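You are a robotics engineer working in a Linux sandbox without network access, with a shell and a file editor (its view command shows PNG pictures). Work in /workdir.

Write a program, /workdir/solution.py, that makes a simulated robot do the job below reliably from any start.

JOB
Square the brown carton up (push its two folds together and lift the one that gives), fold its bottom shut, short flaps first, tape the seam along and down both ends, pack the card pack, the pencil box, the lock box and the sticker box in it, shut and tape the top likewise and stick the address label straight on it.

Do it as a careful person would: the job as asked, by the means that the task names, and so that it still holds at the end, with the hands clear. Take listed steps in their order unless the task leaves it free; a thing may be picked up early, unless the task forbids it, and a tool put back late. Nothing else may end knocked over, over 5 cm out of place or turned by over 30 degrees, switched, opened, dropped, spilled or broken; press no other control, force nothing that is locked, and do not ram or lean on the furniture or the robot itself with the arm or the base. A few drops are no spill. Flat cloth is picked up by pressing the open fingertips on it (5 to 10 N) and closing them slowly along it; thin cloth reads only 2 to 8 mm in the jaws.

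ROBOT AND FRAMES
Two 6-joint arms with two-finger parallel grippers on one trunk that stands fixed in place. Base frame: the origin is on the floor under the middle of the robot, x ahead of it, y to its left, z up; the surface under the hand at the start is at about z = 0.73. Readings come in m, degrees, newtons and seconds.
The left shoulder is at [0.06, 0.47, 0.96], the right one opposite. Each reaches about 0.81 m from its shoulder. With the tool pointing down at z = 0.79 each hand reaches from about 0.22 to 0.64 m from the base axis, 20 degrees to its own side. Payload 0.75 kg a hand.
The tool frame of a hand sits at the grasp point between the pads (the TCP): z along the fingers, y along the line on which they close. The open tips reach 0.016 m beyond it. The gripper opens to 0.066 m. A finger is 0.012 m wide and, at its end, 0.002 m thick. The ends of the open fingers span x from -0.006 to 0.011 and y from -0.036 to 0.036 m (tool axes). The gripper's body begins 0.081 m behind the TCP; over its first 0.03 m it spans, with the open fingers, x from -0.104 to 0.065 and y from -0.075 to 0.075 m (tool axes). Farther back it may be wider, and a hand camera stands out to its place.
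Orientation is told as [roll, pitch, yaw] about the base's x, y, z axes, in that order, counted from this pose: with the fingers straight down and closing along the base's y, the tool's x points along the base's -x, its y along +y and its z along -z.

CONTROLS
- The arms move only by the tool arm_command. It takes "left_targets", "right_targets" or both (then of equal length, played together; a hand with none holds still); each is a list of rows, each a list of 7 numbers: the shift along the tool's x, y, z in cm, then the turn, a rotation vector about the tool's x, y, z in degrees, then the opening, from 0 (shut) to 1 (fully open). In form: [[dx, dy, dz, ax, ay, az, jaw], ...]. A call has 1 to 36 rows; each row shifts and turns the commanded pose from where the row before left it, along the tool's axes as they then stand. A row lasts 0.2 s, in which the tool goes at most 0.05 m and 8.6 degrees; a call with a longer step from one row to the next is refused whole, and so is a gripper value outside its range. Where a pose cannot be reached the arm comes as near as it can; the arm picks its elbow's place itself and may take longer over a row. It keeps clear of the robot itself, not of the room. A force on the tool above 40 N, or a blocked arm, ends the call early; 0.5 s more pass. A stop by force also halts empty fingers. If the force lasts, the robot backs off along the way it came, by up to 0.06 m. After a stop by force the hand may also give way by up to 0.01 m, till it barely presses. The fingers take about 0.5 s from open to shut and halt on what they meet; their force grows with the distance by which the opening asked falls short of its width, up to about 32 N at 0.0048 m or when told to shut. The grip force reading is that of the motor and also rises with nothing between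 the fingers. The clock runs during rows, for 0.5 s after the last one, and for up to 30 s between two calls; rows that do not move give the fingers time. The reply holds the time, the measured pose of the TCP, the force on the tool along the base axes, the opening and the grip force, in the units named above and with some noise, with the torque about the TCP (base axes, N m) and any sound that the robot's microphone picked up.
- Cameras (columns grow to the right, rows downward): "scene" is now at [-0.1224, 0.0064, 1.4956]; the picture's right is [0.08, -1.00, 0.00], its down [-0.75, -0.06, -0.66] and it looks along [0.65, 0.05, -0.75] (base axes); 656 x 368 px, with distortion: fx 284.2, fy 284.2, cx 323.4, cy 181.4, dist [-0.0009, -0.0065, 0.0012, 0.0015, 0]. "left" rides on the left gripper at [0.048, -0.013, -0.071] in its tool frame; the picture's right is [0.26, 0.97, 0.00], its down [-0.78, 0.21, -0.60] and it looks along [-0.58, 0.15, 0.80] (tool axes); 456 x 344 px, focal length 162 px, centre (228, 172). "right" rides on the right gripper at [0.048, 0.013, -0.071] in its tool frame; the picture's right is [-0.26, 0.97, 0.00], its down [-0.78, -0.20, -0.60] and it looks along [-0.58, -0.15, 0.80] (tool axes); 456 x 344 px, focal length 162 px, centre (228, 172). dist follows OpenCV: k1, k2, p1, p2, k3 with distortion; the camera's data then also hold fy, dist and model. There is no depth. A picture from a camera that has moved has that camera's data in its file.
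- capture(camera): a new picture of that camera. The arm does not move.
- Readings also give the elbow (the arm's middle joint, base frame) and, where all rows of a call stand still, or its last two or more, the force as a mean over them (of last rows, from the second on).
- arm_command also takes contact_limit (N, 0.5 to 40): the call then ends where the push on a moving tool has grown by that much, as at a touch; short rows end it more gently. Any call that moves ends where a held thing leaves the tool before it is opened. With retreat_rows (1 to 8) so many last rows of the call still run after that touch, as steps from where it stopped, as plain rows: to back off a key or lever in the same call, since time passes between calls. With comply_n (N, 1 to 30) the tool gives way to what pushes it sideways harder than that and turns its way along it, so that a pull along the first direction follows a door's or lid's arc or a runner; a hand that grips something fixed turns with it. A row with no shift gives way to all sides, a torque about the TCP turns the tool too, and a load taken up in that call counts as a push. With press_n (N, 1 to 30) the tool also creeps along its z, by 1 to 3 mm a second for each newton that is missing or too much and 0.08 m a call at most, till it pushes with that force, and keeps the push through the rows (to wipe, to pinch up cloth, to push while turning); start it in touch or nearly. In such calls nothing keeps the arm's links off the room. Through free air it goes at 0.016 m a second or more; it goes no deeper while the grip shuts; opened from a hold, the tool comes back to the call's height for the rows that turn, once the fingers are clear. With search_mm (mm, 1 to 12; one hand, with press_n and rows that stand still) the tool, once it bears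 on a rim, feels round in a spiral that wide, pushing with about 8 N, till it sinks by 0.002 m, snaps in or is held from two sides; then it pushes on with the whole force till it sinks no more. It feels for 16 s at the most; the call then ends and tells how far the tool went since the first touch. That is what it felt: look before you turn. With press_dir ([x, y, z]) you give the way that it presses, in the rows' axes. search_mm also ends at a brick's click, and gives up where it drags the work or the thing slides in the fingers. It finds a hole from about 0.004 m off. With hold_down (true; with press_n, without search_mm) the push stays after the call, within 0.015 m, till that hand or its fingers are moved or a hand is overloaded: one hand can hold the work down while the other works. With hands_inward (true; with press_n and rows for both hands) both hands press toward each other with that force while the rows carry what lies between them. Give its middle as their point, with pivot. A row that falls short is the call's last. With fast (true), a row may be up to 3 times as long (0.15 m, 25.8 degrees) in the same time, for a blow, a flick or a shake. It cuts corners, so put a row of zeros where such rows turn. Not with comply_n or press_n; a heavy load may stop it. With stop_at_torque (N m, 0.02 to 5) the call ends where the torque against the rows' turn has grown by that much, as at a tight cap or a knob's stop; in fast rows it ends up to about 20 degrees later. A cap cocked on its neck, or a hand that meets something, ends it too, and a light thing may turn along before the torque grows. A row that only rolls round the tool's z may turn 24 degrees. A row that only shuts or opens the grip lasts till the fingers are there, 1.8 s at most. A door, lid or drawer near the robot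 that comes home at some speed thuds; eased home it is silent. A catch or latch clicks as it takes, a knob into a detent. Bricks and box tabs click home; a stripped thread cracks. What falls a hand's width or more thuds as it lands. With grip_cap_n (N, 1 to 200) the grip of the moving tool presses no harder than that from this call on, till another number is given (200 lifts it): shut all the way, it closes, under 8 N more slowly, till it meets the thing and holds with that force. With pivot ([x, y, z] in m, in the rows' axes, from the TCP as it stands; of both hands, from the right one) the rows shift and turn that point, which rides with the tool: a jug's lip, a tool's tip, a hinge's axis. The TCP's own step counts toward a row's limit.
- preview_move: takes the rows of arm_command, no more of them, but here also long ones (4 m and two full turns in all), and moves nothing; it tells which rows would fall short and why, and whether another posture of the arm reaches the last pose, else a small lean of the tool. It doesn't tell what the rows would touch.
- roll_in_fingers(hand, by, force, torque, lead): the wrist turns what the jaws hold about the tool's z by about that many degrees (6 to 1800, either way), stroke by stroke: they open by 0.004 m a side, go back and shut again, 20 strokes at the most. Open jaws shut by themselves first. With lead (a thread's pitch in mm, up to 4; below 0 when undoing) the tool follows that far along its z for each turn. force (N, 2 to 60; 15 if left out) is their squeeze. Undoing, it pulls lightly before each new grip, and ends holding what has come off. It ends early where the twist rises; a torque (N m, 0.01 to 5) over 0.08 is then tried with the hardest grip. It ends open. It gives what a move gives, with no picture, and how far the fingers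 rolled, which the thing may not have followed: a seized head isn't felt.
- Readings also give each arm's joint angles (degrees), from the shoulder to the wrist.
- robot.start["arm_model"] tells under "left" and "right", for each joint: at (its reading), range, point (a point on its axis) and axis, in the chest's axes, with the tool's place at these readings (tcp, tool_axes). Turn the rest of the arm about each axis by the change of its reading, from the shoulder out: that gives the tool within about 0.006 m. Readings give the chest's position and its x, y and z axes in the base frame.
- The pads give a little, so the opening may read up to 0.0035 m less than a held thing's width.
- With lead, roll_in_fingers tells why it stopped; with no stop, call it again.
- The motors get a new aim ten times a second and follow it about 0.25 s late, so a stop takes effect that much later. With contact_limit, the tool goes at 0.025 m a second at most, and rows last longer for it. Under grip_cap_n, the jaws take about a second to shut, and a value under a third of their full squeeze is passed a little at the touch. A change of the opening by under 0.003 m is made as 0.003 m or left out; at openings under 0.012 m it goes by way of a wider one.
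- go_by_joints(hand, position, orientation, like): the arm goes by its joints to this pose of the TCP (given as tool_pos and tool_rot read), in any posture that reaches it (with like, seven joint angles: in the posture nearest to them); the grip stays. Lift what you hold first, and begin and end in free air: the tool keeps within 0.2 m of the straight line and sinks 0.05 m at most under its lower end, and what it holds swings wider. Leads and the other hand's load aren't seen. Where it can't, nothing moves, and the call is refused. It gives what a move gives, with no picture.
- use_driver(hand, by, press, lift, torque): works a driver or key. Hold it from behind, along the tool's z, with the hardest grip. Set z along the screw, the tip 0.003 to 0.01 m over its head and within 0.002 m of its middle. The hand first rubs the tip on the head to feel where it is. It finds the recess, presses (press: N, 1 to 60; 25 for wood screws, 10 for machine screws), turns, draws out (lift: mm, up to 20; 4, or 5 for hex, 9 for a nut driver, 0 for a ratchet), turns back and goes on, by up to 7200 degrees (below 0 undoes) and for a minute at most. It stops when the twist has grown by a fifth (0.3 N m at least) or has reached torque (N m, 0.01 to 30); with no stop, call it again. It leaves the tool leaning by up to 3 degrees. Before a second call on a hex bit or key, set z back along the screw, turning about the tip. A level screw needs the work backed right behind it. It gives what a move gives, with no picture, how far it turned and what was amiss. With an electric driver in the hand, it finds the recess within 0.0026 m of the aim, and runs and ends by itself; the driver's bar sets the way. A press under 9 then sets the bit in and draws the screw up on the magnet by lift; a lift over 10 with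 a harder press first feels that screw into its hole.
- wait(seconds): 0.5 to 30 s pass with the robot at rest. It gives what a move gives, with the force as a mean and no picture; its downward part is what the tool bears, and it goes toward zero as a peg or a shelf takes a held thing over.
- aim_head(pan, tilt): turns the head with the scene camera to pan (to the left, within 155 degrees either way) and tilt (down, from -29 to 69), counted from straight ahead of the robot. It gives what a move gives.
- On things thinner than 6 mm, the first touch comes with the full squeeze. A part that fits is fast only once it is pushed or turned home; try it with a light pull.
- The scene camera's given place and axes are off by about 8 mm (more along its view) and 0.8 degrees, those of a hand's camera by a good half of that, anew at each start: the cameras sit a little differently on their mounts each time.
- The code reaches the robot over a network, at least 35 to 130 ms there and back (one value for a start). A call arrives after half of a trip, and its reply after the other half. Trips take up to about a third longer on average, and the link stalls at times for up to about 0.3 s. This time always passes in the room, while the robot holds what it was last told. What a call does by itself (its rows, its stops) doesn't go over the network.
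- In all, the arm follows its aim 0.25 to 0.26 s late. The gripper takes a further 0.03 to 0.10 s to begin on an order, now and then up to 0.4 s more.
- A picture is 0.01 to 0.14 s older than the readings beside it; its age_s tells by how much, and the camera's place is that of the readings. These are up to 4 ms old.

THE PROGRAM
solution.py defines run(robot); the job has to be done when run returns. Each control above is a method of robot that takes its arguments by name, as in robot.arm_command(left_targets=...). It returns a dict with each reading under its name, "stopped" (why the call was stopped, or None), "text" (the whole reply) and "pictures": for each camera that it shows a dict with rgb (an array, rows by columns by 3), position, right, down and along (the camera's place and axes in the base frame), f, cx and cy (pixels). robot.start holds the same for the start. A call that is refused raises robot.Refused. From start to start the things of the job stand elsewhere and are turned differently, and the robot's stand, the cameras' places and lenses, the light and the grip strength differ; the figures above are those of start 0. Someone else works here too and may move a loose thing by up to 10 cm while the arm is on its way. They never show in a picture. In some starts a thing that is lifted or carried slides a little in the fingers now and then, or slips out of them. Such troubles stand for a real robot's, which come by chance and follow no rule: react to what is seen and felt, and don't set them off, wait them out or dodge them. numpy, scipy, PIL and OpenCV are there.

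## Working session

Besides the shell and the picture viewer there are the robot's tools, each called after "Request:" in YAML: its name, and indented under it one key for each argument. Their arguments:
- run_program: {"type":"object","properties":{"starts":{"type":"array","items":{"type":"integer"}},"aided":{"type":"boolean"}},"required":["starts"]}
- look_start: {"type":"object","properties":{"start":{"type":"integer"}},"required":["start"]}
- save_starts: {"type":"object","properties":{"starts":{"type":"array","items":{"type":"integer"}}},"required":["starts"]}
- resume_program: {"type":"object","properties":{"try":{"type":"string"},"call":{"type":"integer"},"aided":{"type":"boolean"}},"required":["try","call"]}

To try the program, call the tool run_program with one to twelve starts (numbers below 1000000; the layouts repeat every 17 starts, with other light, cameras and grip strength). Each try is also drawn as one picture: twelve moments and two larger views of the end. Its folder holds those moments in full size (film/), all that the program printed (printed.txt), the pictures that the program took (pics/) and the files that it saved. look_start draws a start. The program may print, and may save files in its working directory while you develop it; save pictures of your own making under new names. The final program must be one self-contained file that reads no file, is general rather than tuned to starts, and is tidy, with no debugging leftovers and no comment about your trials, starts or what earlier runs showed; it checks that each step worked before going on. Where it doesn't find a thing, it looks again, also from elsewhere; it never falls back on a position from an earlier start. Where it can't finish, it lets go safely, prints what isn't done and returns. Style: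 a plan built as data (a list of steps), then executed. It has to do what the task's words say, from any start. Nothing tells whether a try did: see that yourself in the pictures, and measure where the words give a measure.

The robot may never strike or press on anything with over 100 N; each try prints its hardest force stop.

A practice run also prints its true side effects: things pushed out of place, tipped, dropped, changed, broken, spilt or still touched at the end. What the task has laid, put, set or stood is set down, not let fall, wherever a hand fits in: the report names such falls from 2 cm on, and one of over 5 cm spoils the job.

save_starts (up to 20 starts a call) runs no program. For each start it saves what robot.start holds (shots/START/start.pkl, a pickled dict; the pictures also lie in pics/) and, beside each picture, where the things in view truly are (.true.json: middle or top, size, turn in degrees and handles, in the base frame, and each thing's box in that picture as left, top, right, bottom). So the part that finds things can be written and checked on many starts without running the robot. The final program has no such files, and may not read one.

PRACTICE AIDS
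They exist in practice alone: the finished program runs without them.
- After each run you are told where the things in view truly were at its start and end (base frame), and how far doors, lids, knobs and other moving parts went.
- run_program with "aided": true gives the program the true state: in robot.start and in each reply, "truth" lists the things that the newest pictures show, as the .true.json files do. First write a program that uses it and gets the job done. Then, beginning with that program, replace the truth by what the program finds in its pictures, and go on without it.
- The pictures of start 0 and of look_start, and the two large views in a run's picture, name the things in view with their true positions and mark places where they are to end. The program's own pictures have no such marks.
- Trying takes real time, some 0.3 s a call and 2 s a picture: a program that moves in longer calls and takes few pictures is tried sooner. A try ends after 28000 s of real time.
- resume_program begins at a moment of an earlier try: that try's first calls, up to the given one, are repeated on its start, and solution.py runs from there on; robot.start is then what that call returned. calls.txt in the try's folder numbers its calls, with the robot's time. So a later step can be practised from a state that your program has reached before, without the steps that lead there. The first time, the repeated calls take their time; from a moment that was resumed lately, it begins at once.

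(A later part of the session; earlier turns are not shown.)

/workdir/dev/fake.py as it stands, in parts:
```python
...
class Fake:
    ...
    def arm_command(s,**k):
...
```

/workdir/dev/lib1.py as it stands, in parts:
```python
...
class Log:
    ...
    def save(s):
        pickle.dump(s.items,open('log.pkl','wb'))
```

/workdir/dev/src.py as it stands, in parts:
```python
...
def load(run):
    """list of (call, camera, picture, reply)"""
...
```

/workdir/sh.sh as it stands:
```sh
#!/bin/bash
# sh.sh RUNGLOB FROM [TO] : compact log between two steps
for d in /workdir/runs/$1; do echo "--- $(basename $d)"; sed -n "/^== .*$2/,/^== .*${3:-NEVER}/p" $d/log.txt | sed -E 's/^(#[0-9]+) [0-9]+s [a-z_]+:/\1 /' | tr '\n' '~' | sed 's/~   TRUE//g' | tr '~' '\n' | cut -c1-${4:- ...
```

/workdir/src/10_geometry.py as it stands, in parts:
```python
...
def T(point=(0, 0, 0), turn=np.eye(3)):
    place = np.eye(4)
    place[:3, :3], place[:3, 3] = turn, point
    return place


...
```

```bash
cd /workdir && cat dev/pics.py; ls runs/134_start90/pics | grep scene.png | tr '\n' ' '; cat src/45_carton.py
```

```text
import sys,glob
from PIL import Image
# pics.py RUNGLOB cam last_n [x0,y0,x1,y1] [cols] [skip]
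d=glob.glob('/workdir/runs/'+sys.argv[1])[0]; cam=sys.argv[2]
fs=sorted(glob.glob(f'{d}/pics/*_{cam}.png')) if cam!='film' else sorted(glob.glob(f'{d}/film/*.png'))
sel=sys.argv[3]
fs=fs[-int(sel):] if sel.isdigit() else eval('fs['+sel+']')
box=eval(sys.argv[4]) if len(sys.argv)>4 and sys.argv[4]!='-' else None
cols=int(sys.argv[5]) if len(sys.argv)>5 else min(3,len(fs))
ims=[Image.open(f).crop(box) if box else Image.open(f) for f in fs]
w=min(1400//cols,ims[0].width*4); h=w*ims[0].height//ims[0].width
W=Image.new('RGB',(w*cols,h*((len(ims)+cols-1)//cols)))
for i,m in enumerate(ims): W.paste(m.resize((w,h),Image.LANCZOS),((i%cols)*w,(i//cols)*h))
W.save('/workdir/v/a.png'); print([f.split('/')[-1] for f in fs],W.size)
000_scene.png 006_scene.png 034_scene.png 035_scene.png 054_scene.png 075_scene.png 091_scene.png 099_scene.png 104_scene.png 130_scene.png 134_scene.png 143_scene.png 147_scene.png 179_scene.png 184_scene.png 197_scene.png 198_scene.png 212_scene.png 213_scene.png 278_scene.png 282_scene.png 297_scene.png 298_scene.png 312_scene.png 313_scene.png 373_scene.png 377_scene.png 390_scene.png 391_scene.png 407_scene.png 408_scene.png # ---------------------------------------------------------------- the opened carton

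# Its place is the middle of its four walls: y along the seam toward the near end, x toward the left long wall.
HALF_WIDE, HALF_LONG, FLAP = 0.075, 0.105, 0.076
SHORT_HINGE, LONG_HINGE, LID, BOARD = 0.042, 0.046, 0.049, 0.004
ON_FLAPS, ON_BOTTOM = LONG_HINGE + FLAP, LID
Carton = namedtuple("Carton", "spot skew flaps height lying", defaults=(False,))
OPEN, SHUT = (0.0,) * 4, (90.0,) * 4  # the upper flaps: left, near, right, far; inward counts up


def place_of(carton):
    if carton.lying:
        skew = np.radians(carton.skew)
        return on_table(carton.spot) @ T([0, HALF_WIDE * np.sin(skew), BOARD + HALF_WIDE * np.cos(skew)], Ry(-90))
    return raised(on_table(carton.spot), carton.height)


def panels_of(carton, like=None):
    """Walls and flaps as parallelograms, each beginning with its hinge; without the short flaps if the long ones cover them in the like state."""
    covered_up = min((like or carton).flaps[::2]) >= 75
    across, along = HALF_WIDE * Rz(carton.skew)[:, 0] + BOARD / 2 * X, (HALF_LONG + BOARD / 2) * Y
    corners = np.array([across - along, across + along, along - across, -across - along])
    panels = []
    for k, angle in enumerate(np.radians(carton.flaps)):
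        start, end, hinge = corners[k], corners[(k + 1) % 4], (LONG_HINGE, SHORT_HINGE)[k % 2] * Z
        run = unit(end - start)
        panels.append([start - hinge, end - hinge, end + hinge, start + hinge])
        swings = [(hinge, np.cos(angle) * Z + np.sin(angle) * np.cross(Z, run))] if not (k % 2 and covered_up) else []
        for level, way in swings + ([(-hinge, -Z)] if carton.height == ON_FLAPS else []):
            a, b = start + level + BOARD * run * (k % 2), end + level - BOARD * run * (k % 2)
            panels.append([a, b, b + FLAP * way, a + FLAP * way])
    return app(place_of(carton), panels)


def carton_shape(carton, like=None):
    panels = panels_of(carton, like)
    return outline(panels), panels


def carton_fit(views, carton, shift=0.01, skew=1.0, flaps=3.0):
    """How well the carton fits the views near this state, and the state that fits best; the numbers tell how sure this one is."""
    state = lambda values: carton._replace(spot=values[:3], skew=values[3], flaps=tuple(values[4:]))
    fit = Fit(views, lambda values: carton_shape(state(values), carton), [*carton.spot, carton.skew, *carton.flaps],
              [shift, shift, shift * 400, skew, *np.broadcast_to(flaps, 4)])
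    smooth = views[0].share(views[0].smooth, panels_of(state(fit.values)))
    return fit.score * (fit.seen >= 20) * min(1, smooth / 0.22), state(fit.values)


def carton_box(carton):
    place = on_table(carton.spot)
    points = app(inv(place), panels_of(carton).reshape(-1, 3))
    low, high = points.min(0), points.max(0)
    return place @ T((low + high) / 2 * [1, 1, 0]), (*(high - low + BOARD)[:2], high[2] + BOARD)
```

View /workdir/runs/134_start90/film.png

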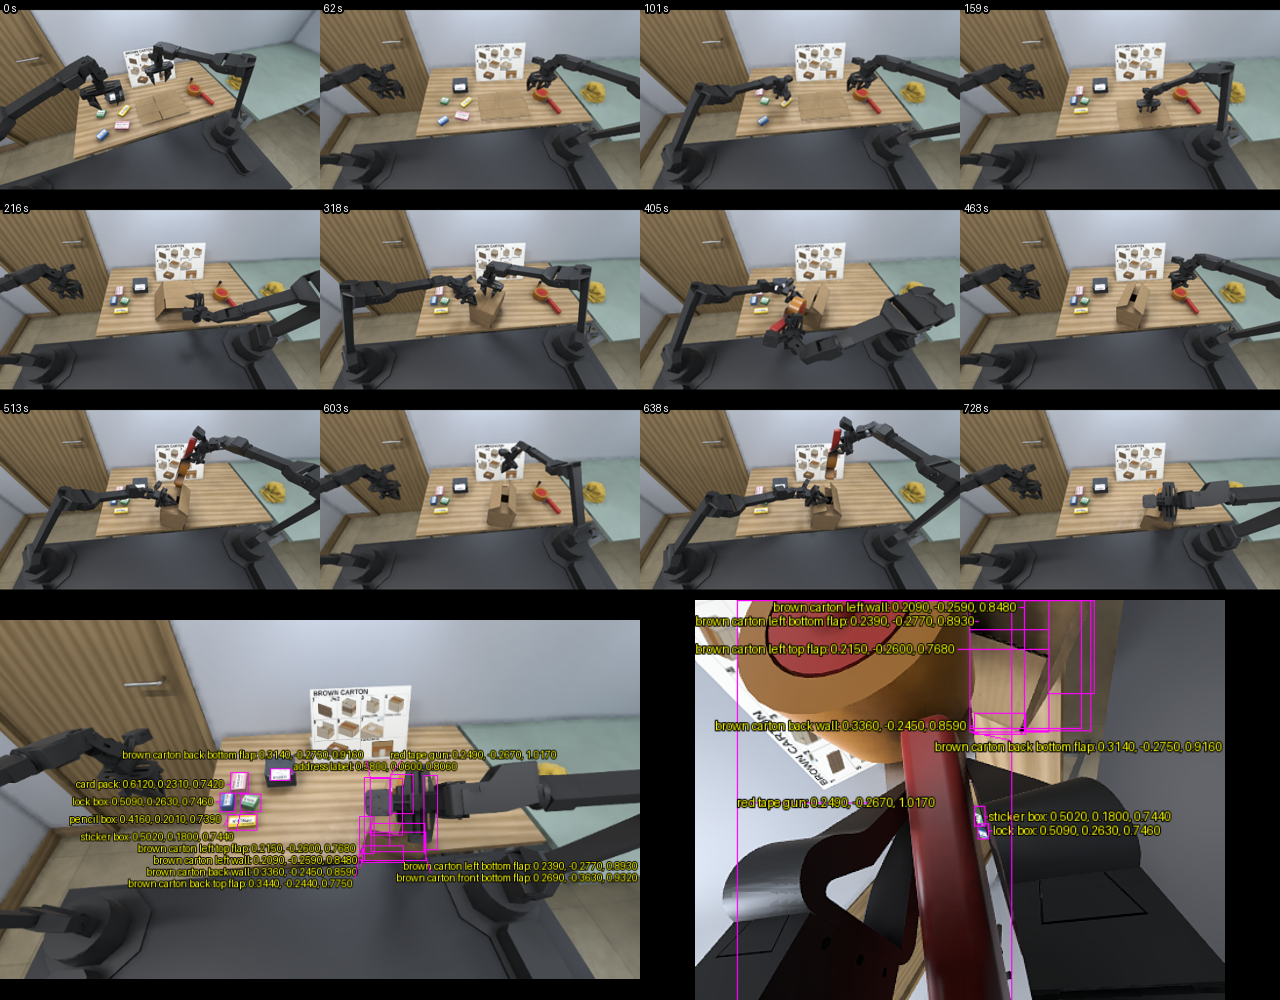

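```bash
cd /workdir && ls runs/134_start90/film; sed -n 176,262p runs/134_start90/calls.txt | awk '{printf "%s:%s%s ",$1,$2,substr($4,1,1)}'; python3 - <<'E'
from PIL import Image
import glob
d='runs/134_start90/'
fs=[d+'pics/147_scene.png',d+'pics/179_scene.png',d+'pics/184_scene.png',d+'pics/197_scene.png',sorted(glob.glob(d+'film/*'))[6],d+'pics/278_scene.png']
W=Image.new('RGB',(1380,920))
for i,f in enumerate(fs):
    m=Image.open(f); print(f,m.size); W.paste(m.crop((220,70,450,300)).resize((460,460),Image.LANCZOS),(i%3*460,i//3*460))
W.save('v/a.png')
E
```

```text
00_0s.png
01_62s.png
02_101s.png
03_159s.png
04_216s.png
05_318s.png
06_405s.png
07_463s.png
08_513s.png
09_603s.png
10_638s.png
11_728s.png
176:356.6a 177:357.5a 178:358.7a 179:359.9a 180:361.4a 181:363.4a 182:364.2a 183:364.4c 184:364.5c 185:364.7c 186:367.4a 187:368.4a 188:369.4a 189:370.3a 190:371.6a 191:372.9a 192:374.1a 193:374.9a 194:376.1a 195:379.6a 196:381.2a 197:382.4a 198:383.3a 199:384.5a 200:385.8a 201:387.2a 202:388.6a 203:390.1a 204:391.5a 205:394.3a 206:397.6a 207:399.2a 208:400.2a 209:401.2a 210:402.2a 211:403.4a 212:404.3a 213:405.1a 214:405.9a 215:406.8a 216:407.6a 217:408.6a 218:409.5a 219:410.3a 220:411.1a 221:412.0a 222:412.8a 223:413.6a 224:414.5a 225:415.7a 226:416.5a 227:417.4a 228:418.2a 229:419.0a 230:419.9a 231:420.7a 232:421.5a 233:425.8a 234:427.2a 235:430.5a 236:441.0a 237:442.8a 238:443.7a 239:445.9a 240:447.1a 241:448.8a 242:450.2a 243:450.3c 244:458.3a 245:459.1a 246:459.3c 247:459.4c 248:459.6c 249:462.9a 250:463.1c 251:463.2c 252:463.4c 253:473.9a 254:474.0c 255:475.3a 256:476.1a 257:477.6a 258:479.1a 259:481.1a 260:484.8a 261:492.7a 262:495.0a runs/134_start90/pics/147_scene.png (656, 368)
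runs/134_start90/pics/179_scene.png (656, 368)
runs/134_start90/pics/184_scene.png (656, 368)
runs/134_start90/pics/197_scene.png (656, 368)
runs/134_start90/film/06_405s.png (640, 400)
runs/134_start90/pics/278_scene.png (656, 368)
```

View /workdir/v/a.png

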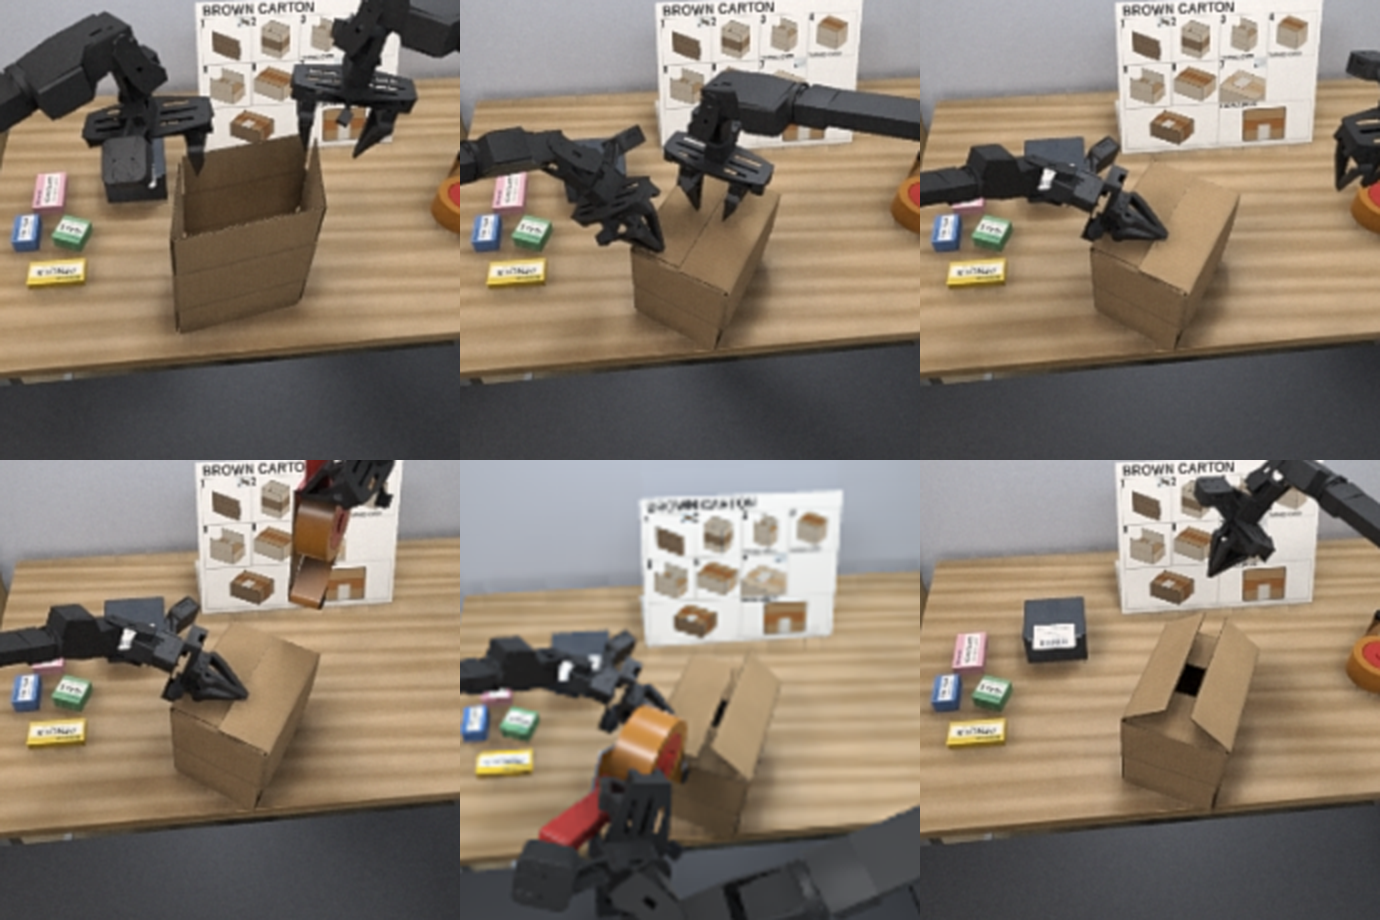

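```bash
cd /workdir && ls runs/134_start90/pics | grep png | sed -n '/19[0-9]_\|2[01][0-9]_/p' | tr '\n' ' '; python3 - <<'E'
from PIL import Image
import glob
d='runs/134_start90/'
fs=[d+'pics/198_scene.png',d+'pics/212_scene.png',d+'pics/213_scene.png']+sorted(glob.glob(d+'pics/19[5-9]_right.png'))+sorted(glob.glob(d+'pics/21[0-3]_right.png'))+[d+'pics/297_scene.png']
W=Image.new('RGB',(1380,920))
for i,f in enumerate(fs):
    m=Image.open(f); print(f,m.size); W.paste((m.crop((220,70,450,300)) if 'scene' in f else m).resize((460,460),Image.LANCZOS),(i%3*460,i//3*460))
W.save('v/a.png')
E
```

```text
196_right.png 197_scene.png 198_scene.png 211_right.png 212_scene.png 213_scene.png runs/134_start90/pics/198_scene.png (656, 368)
runs/134_start90/pics/212_scene.png (656, 368)
runs/134_start90/pics/213_scene.png (656, 368)
runs/134_start90/pics/196_right.png (456, 344)
runs/134_start90/pics/211_right.png (456, 344)
runs/134_start90/pics/297_scene.png (656, 368)
```

View /workdir/v/a.png

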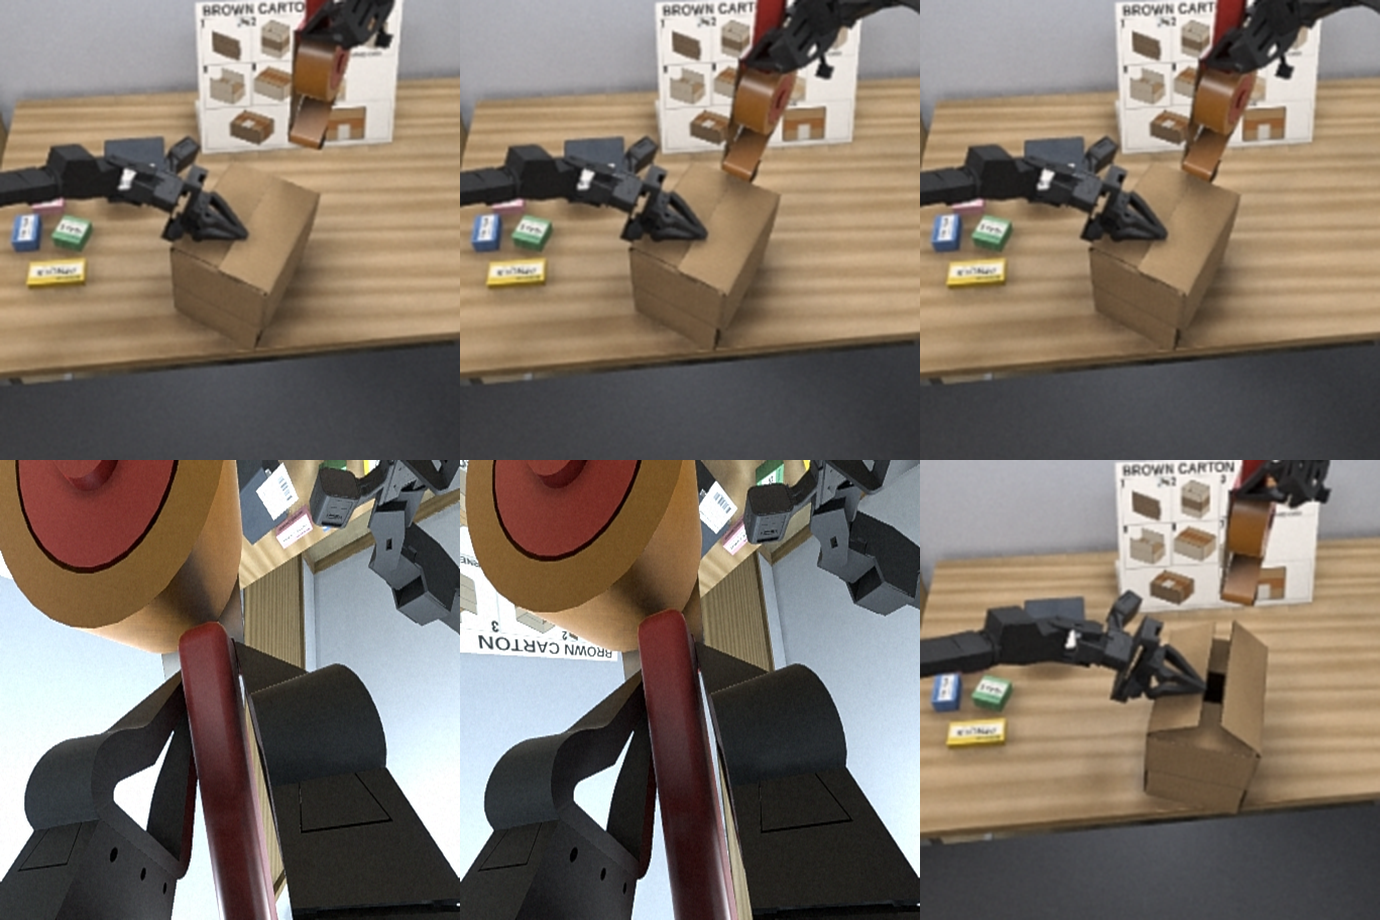

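```bash
cd /workdir && cat > solution.py <<'E'
def run(robot):
    s=robot.start
    print({k:s.get(k) for k in ('t','heard','stopped','right_tool_pos','left_tool_pos','right_finger_gap','right_ft_force','left_ft_force','right_moment')})
    for c in ('scene','left'):
        r=robot.capture(camera=c)
        print([(t['name'],t.get('now'),t.get('centre')) for t in r.get('truth',[]) if 'bottom flap' in t['name'] or 'gun' in t['name']])
E
```

```text
(no output)
```

Request:
resume_program:
  try: "134_start90"
  call: 194
  aided: true

```text
start 90: the program ran to its end; ended at 376 s after 2 calls; force stops 0; side effects: parcel gun is still touched; parcel back is still touched; parcel back bottom is still touched; picture: runs/136_start90/film.png
truly, at the start (base frame, m): card pack middle [0.358, 0.052, 0.742], turned -109.0 degrees; brown carton inside top [0.397, -0.175, 0.808], turned -90.0 degrees; pencil box middle [0.478, 0.019, 0.739], turned 134.0 degrees; lock box middle [0.33, 0.179, 0.746], turned 126.0 degrees; sticker box middle [0.502, 0.18, 0.744], turned 69.0 degrees; address label middle [0.58, 0.06, 0.806], turned -90.0 degrees; brown carton left wall middle [0.437, -0.145, 0.738], turned to 2.0 degrees (shut 90.0, open 0.0); brown carton left bottom flap middle [0.357, -0.145, 0.738], turned to 0.0 degrees (shut 90.0, open 0.0); brown carton front bottom flap middle [0.353, -0.175, 0.732], turned to 0.0 degrees (shut 90.0, open 0.0); brown carton back wall middle [0.437, -0.325, 0.741], turned to 178.0 degrees (shut 90.0, open 0.0); brown carton back bottom flap middle [0.353, -0.325, 0.741], turned to 0.0 degrees (shut 90.0, open 0.0); brown carton left top flap middle [0.517, -0.145, 0.738], turned to 0.0 degrees (shut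 90.0, open 0.0); brown carton front top flap middle [0.521, -0.175, 0.732], turned to 0.0 degrees (shut 90.0, open 0.0); brown carton back top flap middle [0.521, -0.325, 0.741], turned to 0.0 degrees (shut 90.0, open 0.0); red tape gun middle [0.456, -0.576, 0.759], turned 10.0 degrees; label feeder middle [0.633, 0.06, 0.767], turned -90.0 degrees
truly, at the end (base frame, m): brown carton middle [0.329, -0.181, 0.851], turned -34.0 degrees; card pack middle [0.612, 0.231, 0.742], turned 0.0 degrees; brown carton inside top [0.372, -0.117, 0.891], turned -34.0 degrees; pencil box middle [0.416, 0.201, 0.739], turned 90.0 degrees; lock box middle [0.509, 0.263, 0.746], turned 0.0 degrees; sticker box middle [0.502, 0.18, 0.744], turned 69.0 degrees; address label middle [0.58, 0.06, 0.806], turned -90.0 degrees; brown carton left bottom flap middle [0.316, -0.082, 0.893], turned to 90.0 degrees (shut 90.0, open 0.0); brown carton front bottom flap middle [0.35, -0.149, 0.897], turned to 90.3 degrees (shut 90.0, open 0.0); brown carton back bottom flap middle [0.398, -0.088, 0.897], turned to 90.3 degrees (shut 90.0, open 0.0); red tape gun middle [0.354, -0.124, 1.055], turned -35.0 degrees; brown carton left wall middle [0.285, -0.059, 0.851], turned to 87.5 degrees (shut 90.0, open 0.0); brown carton back wall middle [0.419, -0.057, 0.851], turned to 92.5 degrees (shut 90.0, open 0.0); brown carton left top flap middle [0.285, -0.059, 0.771], turned to -0.1 degrees (shut 90.0, open 0.0); brown carton front top flap middle [0.33, -0.179, 0.768], turned to 3.4 degrees (shut 90.0, open 0.0); label feeder middle [0.633, 0.06, 0.767], turned -90.0 degrees
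truly, parts that move: brown carton left wall turns from 90 (shut) to 0 (open) degrees: 2 at the start, 2 to 135 on the way, 87.5 at the end; brown carton left bottom flap turns from 90 (shut) to 0 (open) degrees: 0 at the start, -2.3 to 110.9 on the way, 90 at the end; brown carton front bottom flap turns from 90 (shut) to 0 (open) degrees: 0 at the start, -13 to 90.3 on the way, 90.3 at the end; brown carton back wall turns from 90 (shut) to 0 (open) degrees: 178 at the start, 45 to 178 on the way, 92.5 at the end; brown carton back bottom flap turns from 90 (shut) to 0 (open) degrees: 0 at the start, -13.4 to 90.3 on the way, 90.3 at the end; brown carton left top flap turns from 90 (shut) to 0 (open) degrees: 0 at the start, -0.1 to 0 on the way, -0.1 at the end; brown carton front top flap turns from 90 (shut) to 0 (open) degrees: 0 at the start, 0 to 7.8 on the way, 3.4 at the end; brown carton back top flap turns from 90 (shut) to 0 (open) degrees: 0 at the start, -3.1 to 4 on the way, 0.1 at the end
{'t': 376.1, 'heard': None, 'stopped': None, 'right_tool_pos': [0.3315, -0.1008, 1.0764], 'left_tool_pos': [0.3339, -0.0989, 0.9058], 'right_finger_gap': 0.0218, 'right_ft_force': [0.6, -4.4, 1.8], 'left_ft_force': [4.8, -2.3, 20.1], 'right_moment': [-0.24, -0.39, 0.08]}
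[('brown carton left bottom flap', 90.0, [0.316, -0.082, 0.893]), ('brown carton front bottom flap', 90.3, [0.35, -0.149, 0.897]), ('brown carton back bottom flap', 90.3, [0.398, -0.088, 0.897]), ('red tape gun', None, [0.354, -0.124, 1.055])]
[('brown carton left bottom flap', 90.0, [0.316, -0.082, 0.893]), ('brown carton front bottom flap', 90.3, [0.35, -0.149, 0.897]), ('brown carton back bottom flap', 90.3, [0.398, -0.088, 0.897]), ('red tape gun', None, [0.354, -0.124, 1.055])]
```

Request:
resume_program:
  try: "134_start90"
  call: 204
  aided: true

```text
start 90: the program ran to its end; ended at 392 s after 2 calls; force stops 0; side effects: parcel back bottom is still touched; parcel gun is still touched; parcel gun does not stay where it was left; picture: runs/137_start90/film.png
truly, at the start (base frame, m): card pack middle [0.358, 0.052, 0.742], turned -109.0 degrees; brown carton inside top [0.397, -0.175, 0.808], turned -90.0 degrees; pencil box middle [0.478, 0.019, 0.739], turned 134.0 degrees; lock box middle [0.33, 0.179, 0.746], turned 126.0 degrees; sticker box middle [0.502, 0.18, 0.744], turned 69.0 degrees; address label middle [0.58, 0.06, 0.806], turned -90.0 degrees; brown carton left wall middle [0.437, -0.145, 0.738], turned to 2.0 degrees (shut 90.0, open 0.0); brown carton left bottom flap middle [0.357, -0.145, 0.738], turned to 0.0 degrees (shut 90.0, open 0.0); brown carton front bottom flap middle [0.353, -0.175, 0.732], turned to 0.0 degrees (shut 90.0, open 0.0); brown carton back wall middle [0.437, -0.325, 0.741], turned to 178.0 degrees (shut 90.0, open 0.0); brown carton back bottom flap middle [0.353, -0.325, 0.741], turned to 0.0 degrees (shut 90.0, open 0.0); brown carton left top flap middle [0.517, -0.145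, 0.738], turned to 0.0 degrees (shut 90.0, open 0.0); brown carton front top flap middle [0.521, -0.175, 0.732], turned to 0.0 degrees (shut 90.0, open 0.0); brown carton back top flap middle [0.521, -0.325, 0.741], turned to 0.0 degrees (shut 90.0, open 0.0); red tape gun middle [0.456, -0.576, 0.759], turned 10.0 degrees; label feeder middle [0.633, 0.06, 0.767], turned -90.0 degrees
truly, at the end (base frame, m): brown carton middle [0.331, -0.178, 0.852], turned -34.0 degrees; card pack middle [0.612, 0.231, 0.742], turned 0.0 degrees; pencil box middle [0.416, 0.201, 0.739], turned 90.0 degrees; lock box middle [0.509, 0.263, 0.746], turned 0.0 degrees; sticker box middle [0.502, 0.18, 0.744], turned 69.0 degrees; brown carton left bottom flap middle [0.318, -0.079, 0.893], turned to 90.0 degrees (shut 90.0, open 0.0); red tape gun middle [0.218, -0.032, 1.041], turned -36.0 degrees; brown carton back bottom flap middle [0.4, -0.085, 0.901], turned to 84.2 degrees (shut 90.0, open 0.0); brown carton back wall middle [0.421, -0.054, 0.851], turned to 92.5 degrees (shut 90.0, open 0.0); brown carton left wall middle [0.287, -0.056, 0.851], turned to 87.5 degrees (shut 90.0, open 0.0); brown carton front bottom flap middle [0.352, -0.146, 0.897], turned to 90.3 degrees (shut 90.0, open 0.0); brown carton right bottom flap middle [0.434, -0.153, 0.893], turned to 90.0 degrees (shut 90.0, open 0.0); brown carton left top flap middle [0.287, -0.056, 0.771], turned to -0.1 degrees (shut 90.0, open 0.0); brown carton back top flap middle [0.42, -0.055, 0.768], turned to 2.6 degrees (shut 90.0, open 0.0); brown carton front top flap middle [0.331, -0.177, 0.768], turned to 0.9 degrees (shut 90.0, open 0.0); label feeder middle [0.633, 0.06, 0.767], turned -90.0 degrees
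truly, parts that move: brown carton left wall turns from 90 (shut) to 0 (open) degrees: 2 at the start, 2 to 87.5 on the way, 87.5 at the end; brown carton left bottom flap turns from 90 (shut) to 0 (open) degrees: 0 at the start, 0 to 90 on the way, 90 at the end; brown carton front bottom flap turns from 90 (shut) to 0 (open) degrees: 0 at the start, 0 to 90.3 on the way, 90.3 at the end; brown carton back wall turns from 90 (shut) to 0 (open) degrees: 178 at the start, 92.5 to 178 on the way, 92.5 at the end; brown carton back bottom flap turns from 90 (shut) to 0 (open) degrees: 0 at the start, 0 to 90.3 on the way, 84.2 at the end; brown carton left top flap turns from 90 (shut) to 0 (open) degrees: 0 at the start, -0.1 to 0 on the way, -0.1 at the end; brown carton front top flap turns from 90 (shut) to 0 (open) degrees: 0 at the start, 0 to 3.4 on the way, 0.9 at the end; brown carton back top flap turns from 90 (shut) to 0 (open) degrees: 0 at the start, 0 to 2.6 on the way, 2.6 at the end
{'t': 391.5, 'heard': None, 'stopped': None, 'right_tool_pos': [0.1958, -0.0063, 1.0528], 'left_tool_pos': [0.3477, -0.0305, 0.9037], 'right_finger_gap': 0.0221, 'right_ft_force': [2.2, -6.6, 2.9], 'left_ft_force': [1.4, -1.7, 24.5], 'right_moment': [-0.53, -0.58, 0.05]}
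[('brown carton left bottom flap', 90.0, [0.318, -0.079, 0.893]), ('red tape gun', None, [0.218, -0.032, 1.041]), ('brown carton back bottom flap', 84.2, [0.4, -0.085, 0.901]), ('brown carton front bottom flap', 90.3, [0.352, -0.146, 0.897]), ('brown carton right bottom flap', 90.0, [0.434, -0.153, 0.893])]
[('brown carton left bottom flap', 90.0, [0.318, -0.079, 0.893]), ('red tape gun', None, [0.218, -0.032, 1.041]), ('brown carton back bottom flap', 84.2, [0.4, -0.085, 0.901]), ('brown carton front bottom flap', 90.3, [0.352, -0.146, 0.897]), ('brown carton right bottom flap', 90.0, [0.434, -0.153, 0.893])]
```

```bash
cd /workdir && ls runs/136_start90/pics runs/137_start90/pics | tail -24; python3 - <<'E'
from PIL import Image
import glob
fs=[sorted(glob.glob(f'runs/{r}_start90/pics/*_{c}.png'))[-1] for r in (136,137) for c in ('scene','left')]
W=Image.new('RGB',(1200,1000))
for i,f in enumerate(fs):
    m=Image.open(f); print(f,m.size); W.paste((m.crop((220,70,460,270)) if 'scene' in f else m).resize((600,500),Image.LANCZOS),(i%2*600,i//2*500))
W.save('v/a.png')
E
```

```text
runs/136_start90/pics:
229_scene.json
229_scene.png
230_left.json
230_left.png

runs/137_start90/pics:
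241_scene.json
241_scene.png
242_left.json
242_left.png
runs/136_start90/pics/229_scene.png (656, 368)
runs/136_start90/pics/230_left.png (456, 344)
runs/137_start90/pics/241_scene.png (656, 368)
runs/137_start90/pics/242_left.png (456, 344)
```

View /workdir/v/a.png

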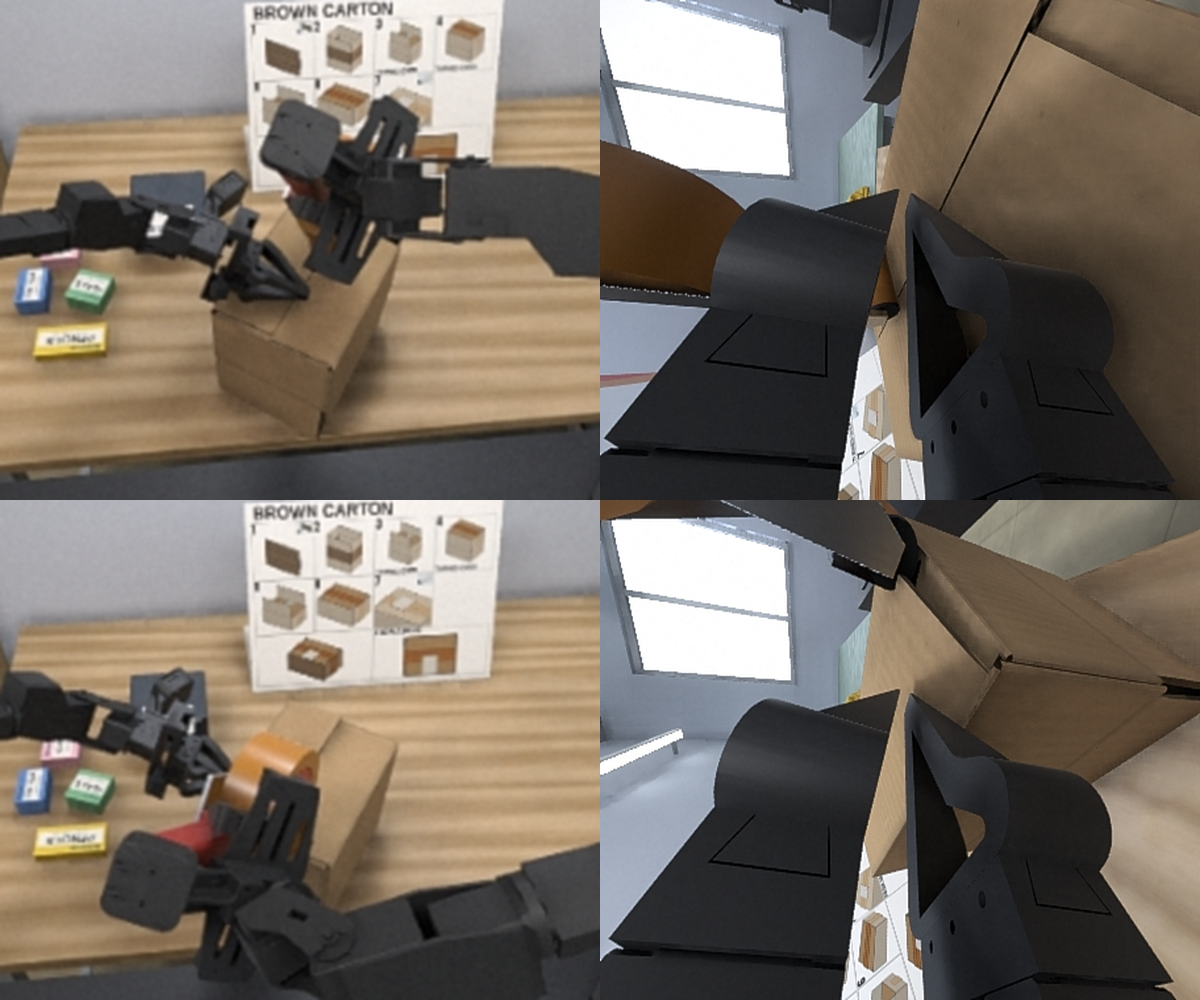

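```bash
cd /workdir && ./sh.sh '135_start90' 'take the tape gun' 'put the gun back' 190 | head -70; ls *.md notes* dev/*.md dev/*.txt 2>/dev/null
```

```text
--- 135_start90
== 162 [8] take the tape gun
#163 travel r 407,-609,832 e -1,-1,-0 F 0,-0,3 g 65.7 | 
#165 move r 418,-596,793 e -1,-1,-1 F -3,2,2 g 65.7 | 
#166 move r 419,-596,749 e -1,-1,-0 F -3,2,3 g 65.7 | 
#167 grip r 420,-597,749 e 0,-2,-0 F -3,0,2 g 21.8 | 
#168 move r 417,-596,826 e -2,-1,-3 F -1,-1,-8 g 21.8 |   BBF=90 FBF=87 FTF=4 LBF=90 LW=87 |roller -280,-449,-20 t 3 gz -2,57 H -40,-19,-12 -1,-37,-0 M 0.09
   OWN at 372,-121,56 skew -1 flaps 90,90,90,90
== 169 [9] tape the bottom
#170 travel r 493,-203,1138 e -1,-1,3 F -6,-3,-8 g 21.8 | 
#174 move r 487,-192,1058 e 1,-2,4 F 0,1,-0 g 21.8 | 
#175 settle r 486,-189,1055 e -0,1,1 F 1,-1,-2 g 21.8 | 
#176 move l 344,-95,914 e 13,-10,52 F 8,-8,22 g 5.3 | 
#177 F14 ask 4.0 f 3.0 g 21.8 est 3,-123,13  
#178 F14 ask 5.0 f 4.2 g 21.8 est -2,-121,9  rip
#179 F-7 ask 6.0 f 4.9 g 22.1 est 1,-122,-6  rip
#180 F14 ask 6.5 f 4.7 g 22.8 est -3,-127,9  rip
#181 F36 ask 6.5 f 5.5 g 23.1 est -1,-125,33  rip
#182 move r 477,-181,1114 e -1,2,-5 F -0,-1,-8 g 21.8 | 
#183 move l 343,-94,915 e 17,-5,46 F 6,-4,18 g 5.9 | 
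#187 move r 390,-120,1098 e -5,3,1 F 3,3,-2 g 21.8 | 
#188 T-99 ask 4.0 f -0.1 g 21.8 est -1,-88,60  
#189 T-99 ask 5.0 f 3.3 g 21.8 est 2,-93,55  rip
#190 T-81 ask 6.0 f 9.0 g 21.8 est 2,-84,54  rip
#191 T-63 ask 4.1 f 5.8 g 21.8 est 2,-63,54  rip
#192 T-45 ask 4.1 f 8.9 g 21.8 est -1,-49,54  rip
#193 T-27 ask 3.0 f 4.9 g 21.8 est 1,-27,54  rip
#194 move l 356,-28,913 e -2,0,-1 F -1,0,3 g 8.6 | 
#195 move l 357,-27,911 e 8,-9,38 F -2,0,24 g 5.3 | 
#196 T-9 ask 4.0 f 7.7 g 21.8 est 1,-6,54  rip
#197 T9 ask 3.0 f 5.9 g 21.8 est 0,11,54  rip
#198 T27 ask 3.0 f 5.8 g 21.8 est -1,28,54  rip
#199 T45 ask 3.0 f 5.8 g 21.8 est -0,46,54  rip
#200 T63 ask 3.0 f 6.6 g 21.8 est 1,64,54  rip
#201 T81 ask 3.0 f 6.6 g 21.8 est 0,80,54  rip
#202 T99 ask 3.0 f 4.4 g 21.8 est 0,103,54  rip
#203 move r 140,46,1012 e -7,3,-2 F -2,2,-2 g 21.8 | 
#204 move l 344,-83,916 e -1,-1,2 F -3,3,3 g 8.3 | 
#205 move l 344,-83,914 e 7,-11,46 F 8,-8,25 g 5.0 | 
#206 move l 344,-82,914 e 13,-11,54 F 5,-5,29 g 4.3 | 
#207 N36 ask 4.0 f 0.8 g 21.8 est -1,134,37  
#208 N36 ask 5.0 f 0.1 g 21.8 est -1,124,33  
#209 N36 ask 6.0 f 1.5 g 21.8 est -0,114,33  
#210 N36 ask 7.0 f 2.9 g 21.8 est -1,113,34  
#211 N36 ask 8.0 f 3.9 g 22.1 est -0,116,31  rip
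#212 N14 ask 9.0 f 3.5 g 22.4 est 1,116,16  rip
#213 N-7 ask 10.0 f 3.7 g 23.1 est -1,118,-10  rip
#214 move r 179,22,1149 e -6,3,-6 F -0,-1,-8 g 22.8 | snap
#215 move l 350,-75,967 e -1,-0,-6 F 0,-1,-3 g 8.6 | 
#216 travel l 345,360,995 e -2,-0,1 F 4,-1,1 g 8.6 |   BBF=90 FBF=90 LW=88 |roller -14,150,139 t 52 gz -7,-2 H -41,-16,-9 -1,-39,3 M 0.25
   OWN at 373,-118,56 skew -2 flaps 90,90,90,90
== 217 [10] put the gun back
== 414 [21] take the tape gun again
#415 travel r 416,-583,828 e -1,-2,-4 F 1,-1,1 g 66.0 | 
#417 move r 416,-584,790 e -2,-2,-4 F 0,1,3 g 66.0 | 
#418 settle r 416,-583,791 e -2,-1,-3 F 3,-2,-3 g 66.0 | 
#419 settle r 417,-582,794 e -0,-0,0 F 3,-3,-4 g 66.0 | 
#420 move r 419,-582,750 e 2,0,1 F -3,0,3 g 66.0 | 
#421 grip r 420,-582,750 e 3,-0,1 F -4,1,2 g 22.1 | 
#422 move r 418,-581,829 e 1,1,-0 F 0,-1,-8 g 21.8 |   BTF=87 FBF=90 FTF=90 LBF=90 LTF=90 LW=87 RTF=90 at 376,-114,819 yaw 53 |roller -253,-456,49 t 6 gz -2,57 H -37,-19,-11 0,-40,-1 M 0.12
   OWN at 375,-119,54 skew 0 flaps 90,90,90,90
== 423 [22] tape the top
#425 travel r 493,-204,1063 e -2,-0,1 F 1,-0,-1 g 21.8 | 
#429 move r 486,-192,980 e 1,-1,1 F 1,0,0 g 21.8 | 
#430 move l 342,-91,839 e 14,-11,46 F -6,8,27 g 3.6 | 
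#431 F14 ask 4.0 f 2.8 g 21.8 est 2,-128,14  
#432 F14 ask 5.0 f 3.5 g 21.8 est -1,-126,11  rip
#433 F-7 ask 6.0 f 4.3 g 22.1 est 1,-127,-6  rip
#434 F14 ask 6.9 f 5.1 g 22.8 est -2,-131,8  snap, rip, snap, rip
#435 F36 ask 6.9 f 5.6 g 22.8 est -0,-127,34  
```

```bash
cd /workdir && python3 - <<'E'
from PIL import Image
import glob
a=sorted(glob.glob('runs/135_start90/pics/*_right.png')); print([x[-13:] for x in a])
fs=['runs/134_start90/pics/196_right.png','runs/134_start90/pics/211_right.png']
import json
for f in fs: print(json.load(open(f.replace('png','json'))))
E
```

```text
['000_right.png', '009_right.png', '013_right.png', '018_right.png', '023_right.png', '027_right.png', '031_right.png', '096_right.png', '104_right.png', '133_right.png', '147_right.png', '189_right.png', '192_right.png', '199_right.png', '212_right.png', '254_right.png', '259_right.png', '266_right.png', '282_right.png', '295_right.png', '314_right.png', '343_right.png', '368_right.png', '397_right.png', '445_right.png', '448_right.png', '458_right.png', '470_right.png', '512_right.png', '517_right.png', '532_right.png', '546_right.png', '557_right.png']
{'position': [0.4314, -0.2659, 1.151], 'right': [-0.6994, 0.7105, 0.0785], 'down': [0.0886, -0.0227, 0.9958], 'along': [0.7093, 0.7034, -0.047], 'f': 161.8, 'cx': 228.0, 'cy': 172.0, 'age_s': 0.043}
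{'position': [0.4105, -0.243, 1.124], 'right': [-0.6249, 0.7515, 0.2113], 'down': [0.2016, -0.106, 0.9737], 'along': [0.7542, 0.6511, -0.0852], 'f': 161.8, 'cx': 228.0, 'cy': 172.0, 'age_s': 0.04}
```

```bash
cd /workdir && cat > solution.py <<'E'
import numpy as np
def run(robot):
    s=robot.start
    print({k:s.get(k) for k in ('t','heard','right_tool_pos','right_tool_rot','right_joint angles','right_moment')})
    r=robot.capture(camera='scene'); print([t for t in r['truth'] if 'gun' in t['name']])
    robot.capture(camera='right')
    from scipy.spatial.transform import Rotation
    R=Rotation.from_euler('xyz',s['right_tool_rot'],degrees=True).as_matrix()@np.diag([-1,1,-1])
    def go(v,n=3):
        d=R.T@np.array(v)/n/10
        r=robot.arm_command(right_targets=[[*d,0,0,0,0]]*n); print(v,r.get('heard'),r['right_tool_pos'],r['right_moment'],r['right_finger_gap'])
    go([0,0,0]); go([0,0,-6]); go([8,-5.5,0]); go([8,-5.5,0]); go([0,0,-6]);go([8,-5.5,0]); go([8,-5.5,0])
E
python3 - <<'E'
import pickle
it=[i for i in pickle.load(open('runs/135_start90/log.pkl','rb')) if i[0]!='joints']
for k in (178,179,192,193,202): print(k,{x:it[k][2].get(x) for x in ('t','heard','right_tool_pos','right_tool_rot','right_joint angles','right_moment')})
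E
```

```text
178 {'t': 351.2, 'heard': 'rip', 'right_tool_pos': [0.4795, -0.1911, 1.0531], 'right_tool_rot': [-10.0, -58.5, 59.6], 'right_joint angles': [26.5, -0.1, 0.0, 110.4, 56.8, 22.1, -72.4], 'right_moment': [-0.5, -0.51, 0.01]}
179 {'t': 352.6, 'heard': 'rip', 'right_tool_pos': [0.4799, -0.1889, 1.0385], 'right_tool_rot': [-7.9, -58.8, 57.8], 'right_joint angles': [26.4, 1.3, 0.0, 111.7, 63.6, 21.2, -78.6], 'right_moment': [-0.53, -0.66, -0.05]}
192 {'t': 367.6, 'heard': 'rip', 'right_tool_pos': [0.3473, -0.0995, 1.0754], 'right_tool_rot': [-47.8, -43.4, 90.4], 'right_joint angles': [63.2, -6.5, 0.0, 114.4, -62.4, 30.4, 37.0], 'right_moment': [-0.27, -0.47, 0.13]}
193 {'t': 368.9, 'heard': 'rip', 'right_tool_pos': [0.3311, -0.086, 1.0759], 'right_tool_rot': [-47.5, -43.6, 89.9], 'right_joint angles': [67.0, -5.5, 0.0, 113.2, -63.4, 33.8, 39.8], 'right_moment': [-0.12, -0.15, 0.08]}
202 {'t': 383.8, 'heard': 'rip', 'right_tool_pos': [0.1934, 0.0075, 1.0506], 'right_tool_rot': [-61.1, -34.7, 98.8], 'right_joint angles': [94.5, 11.7, 0.0, 100.2, -74.1, 62.4, 51.6], 'right_moment': [-0.13, -0.23, 0.03]}
```

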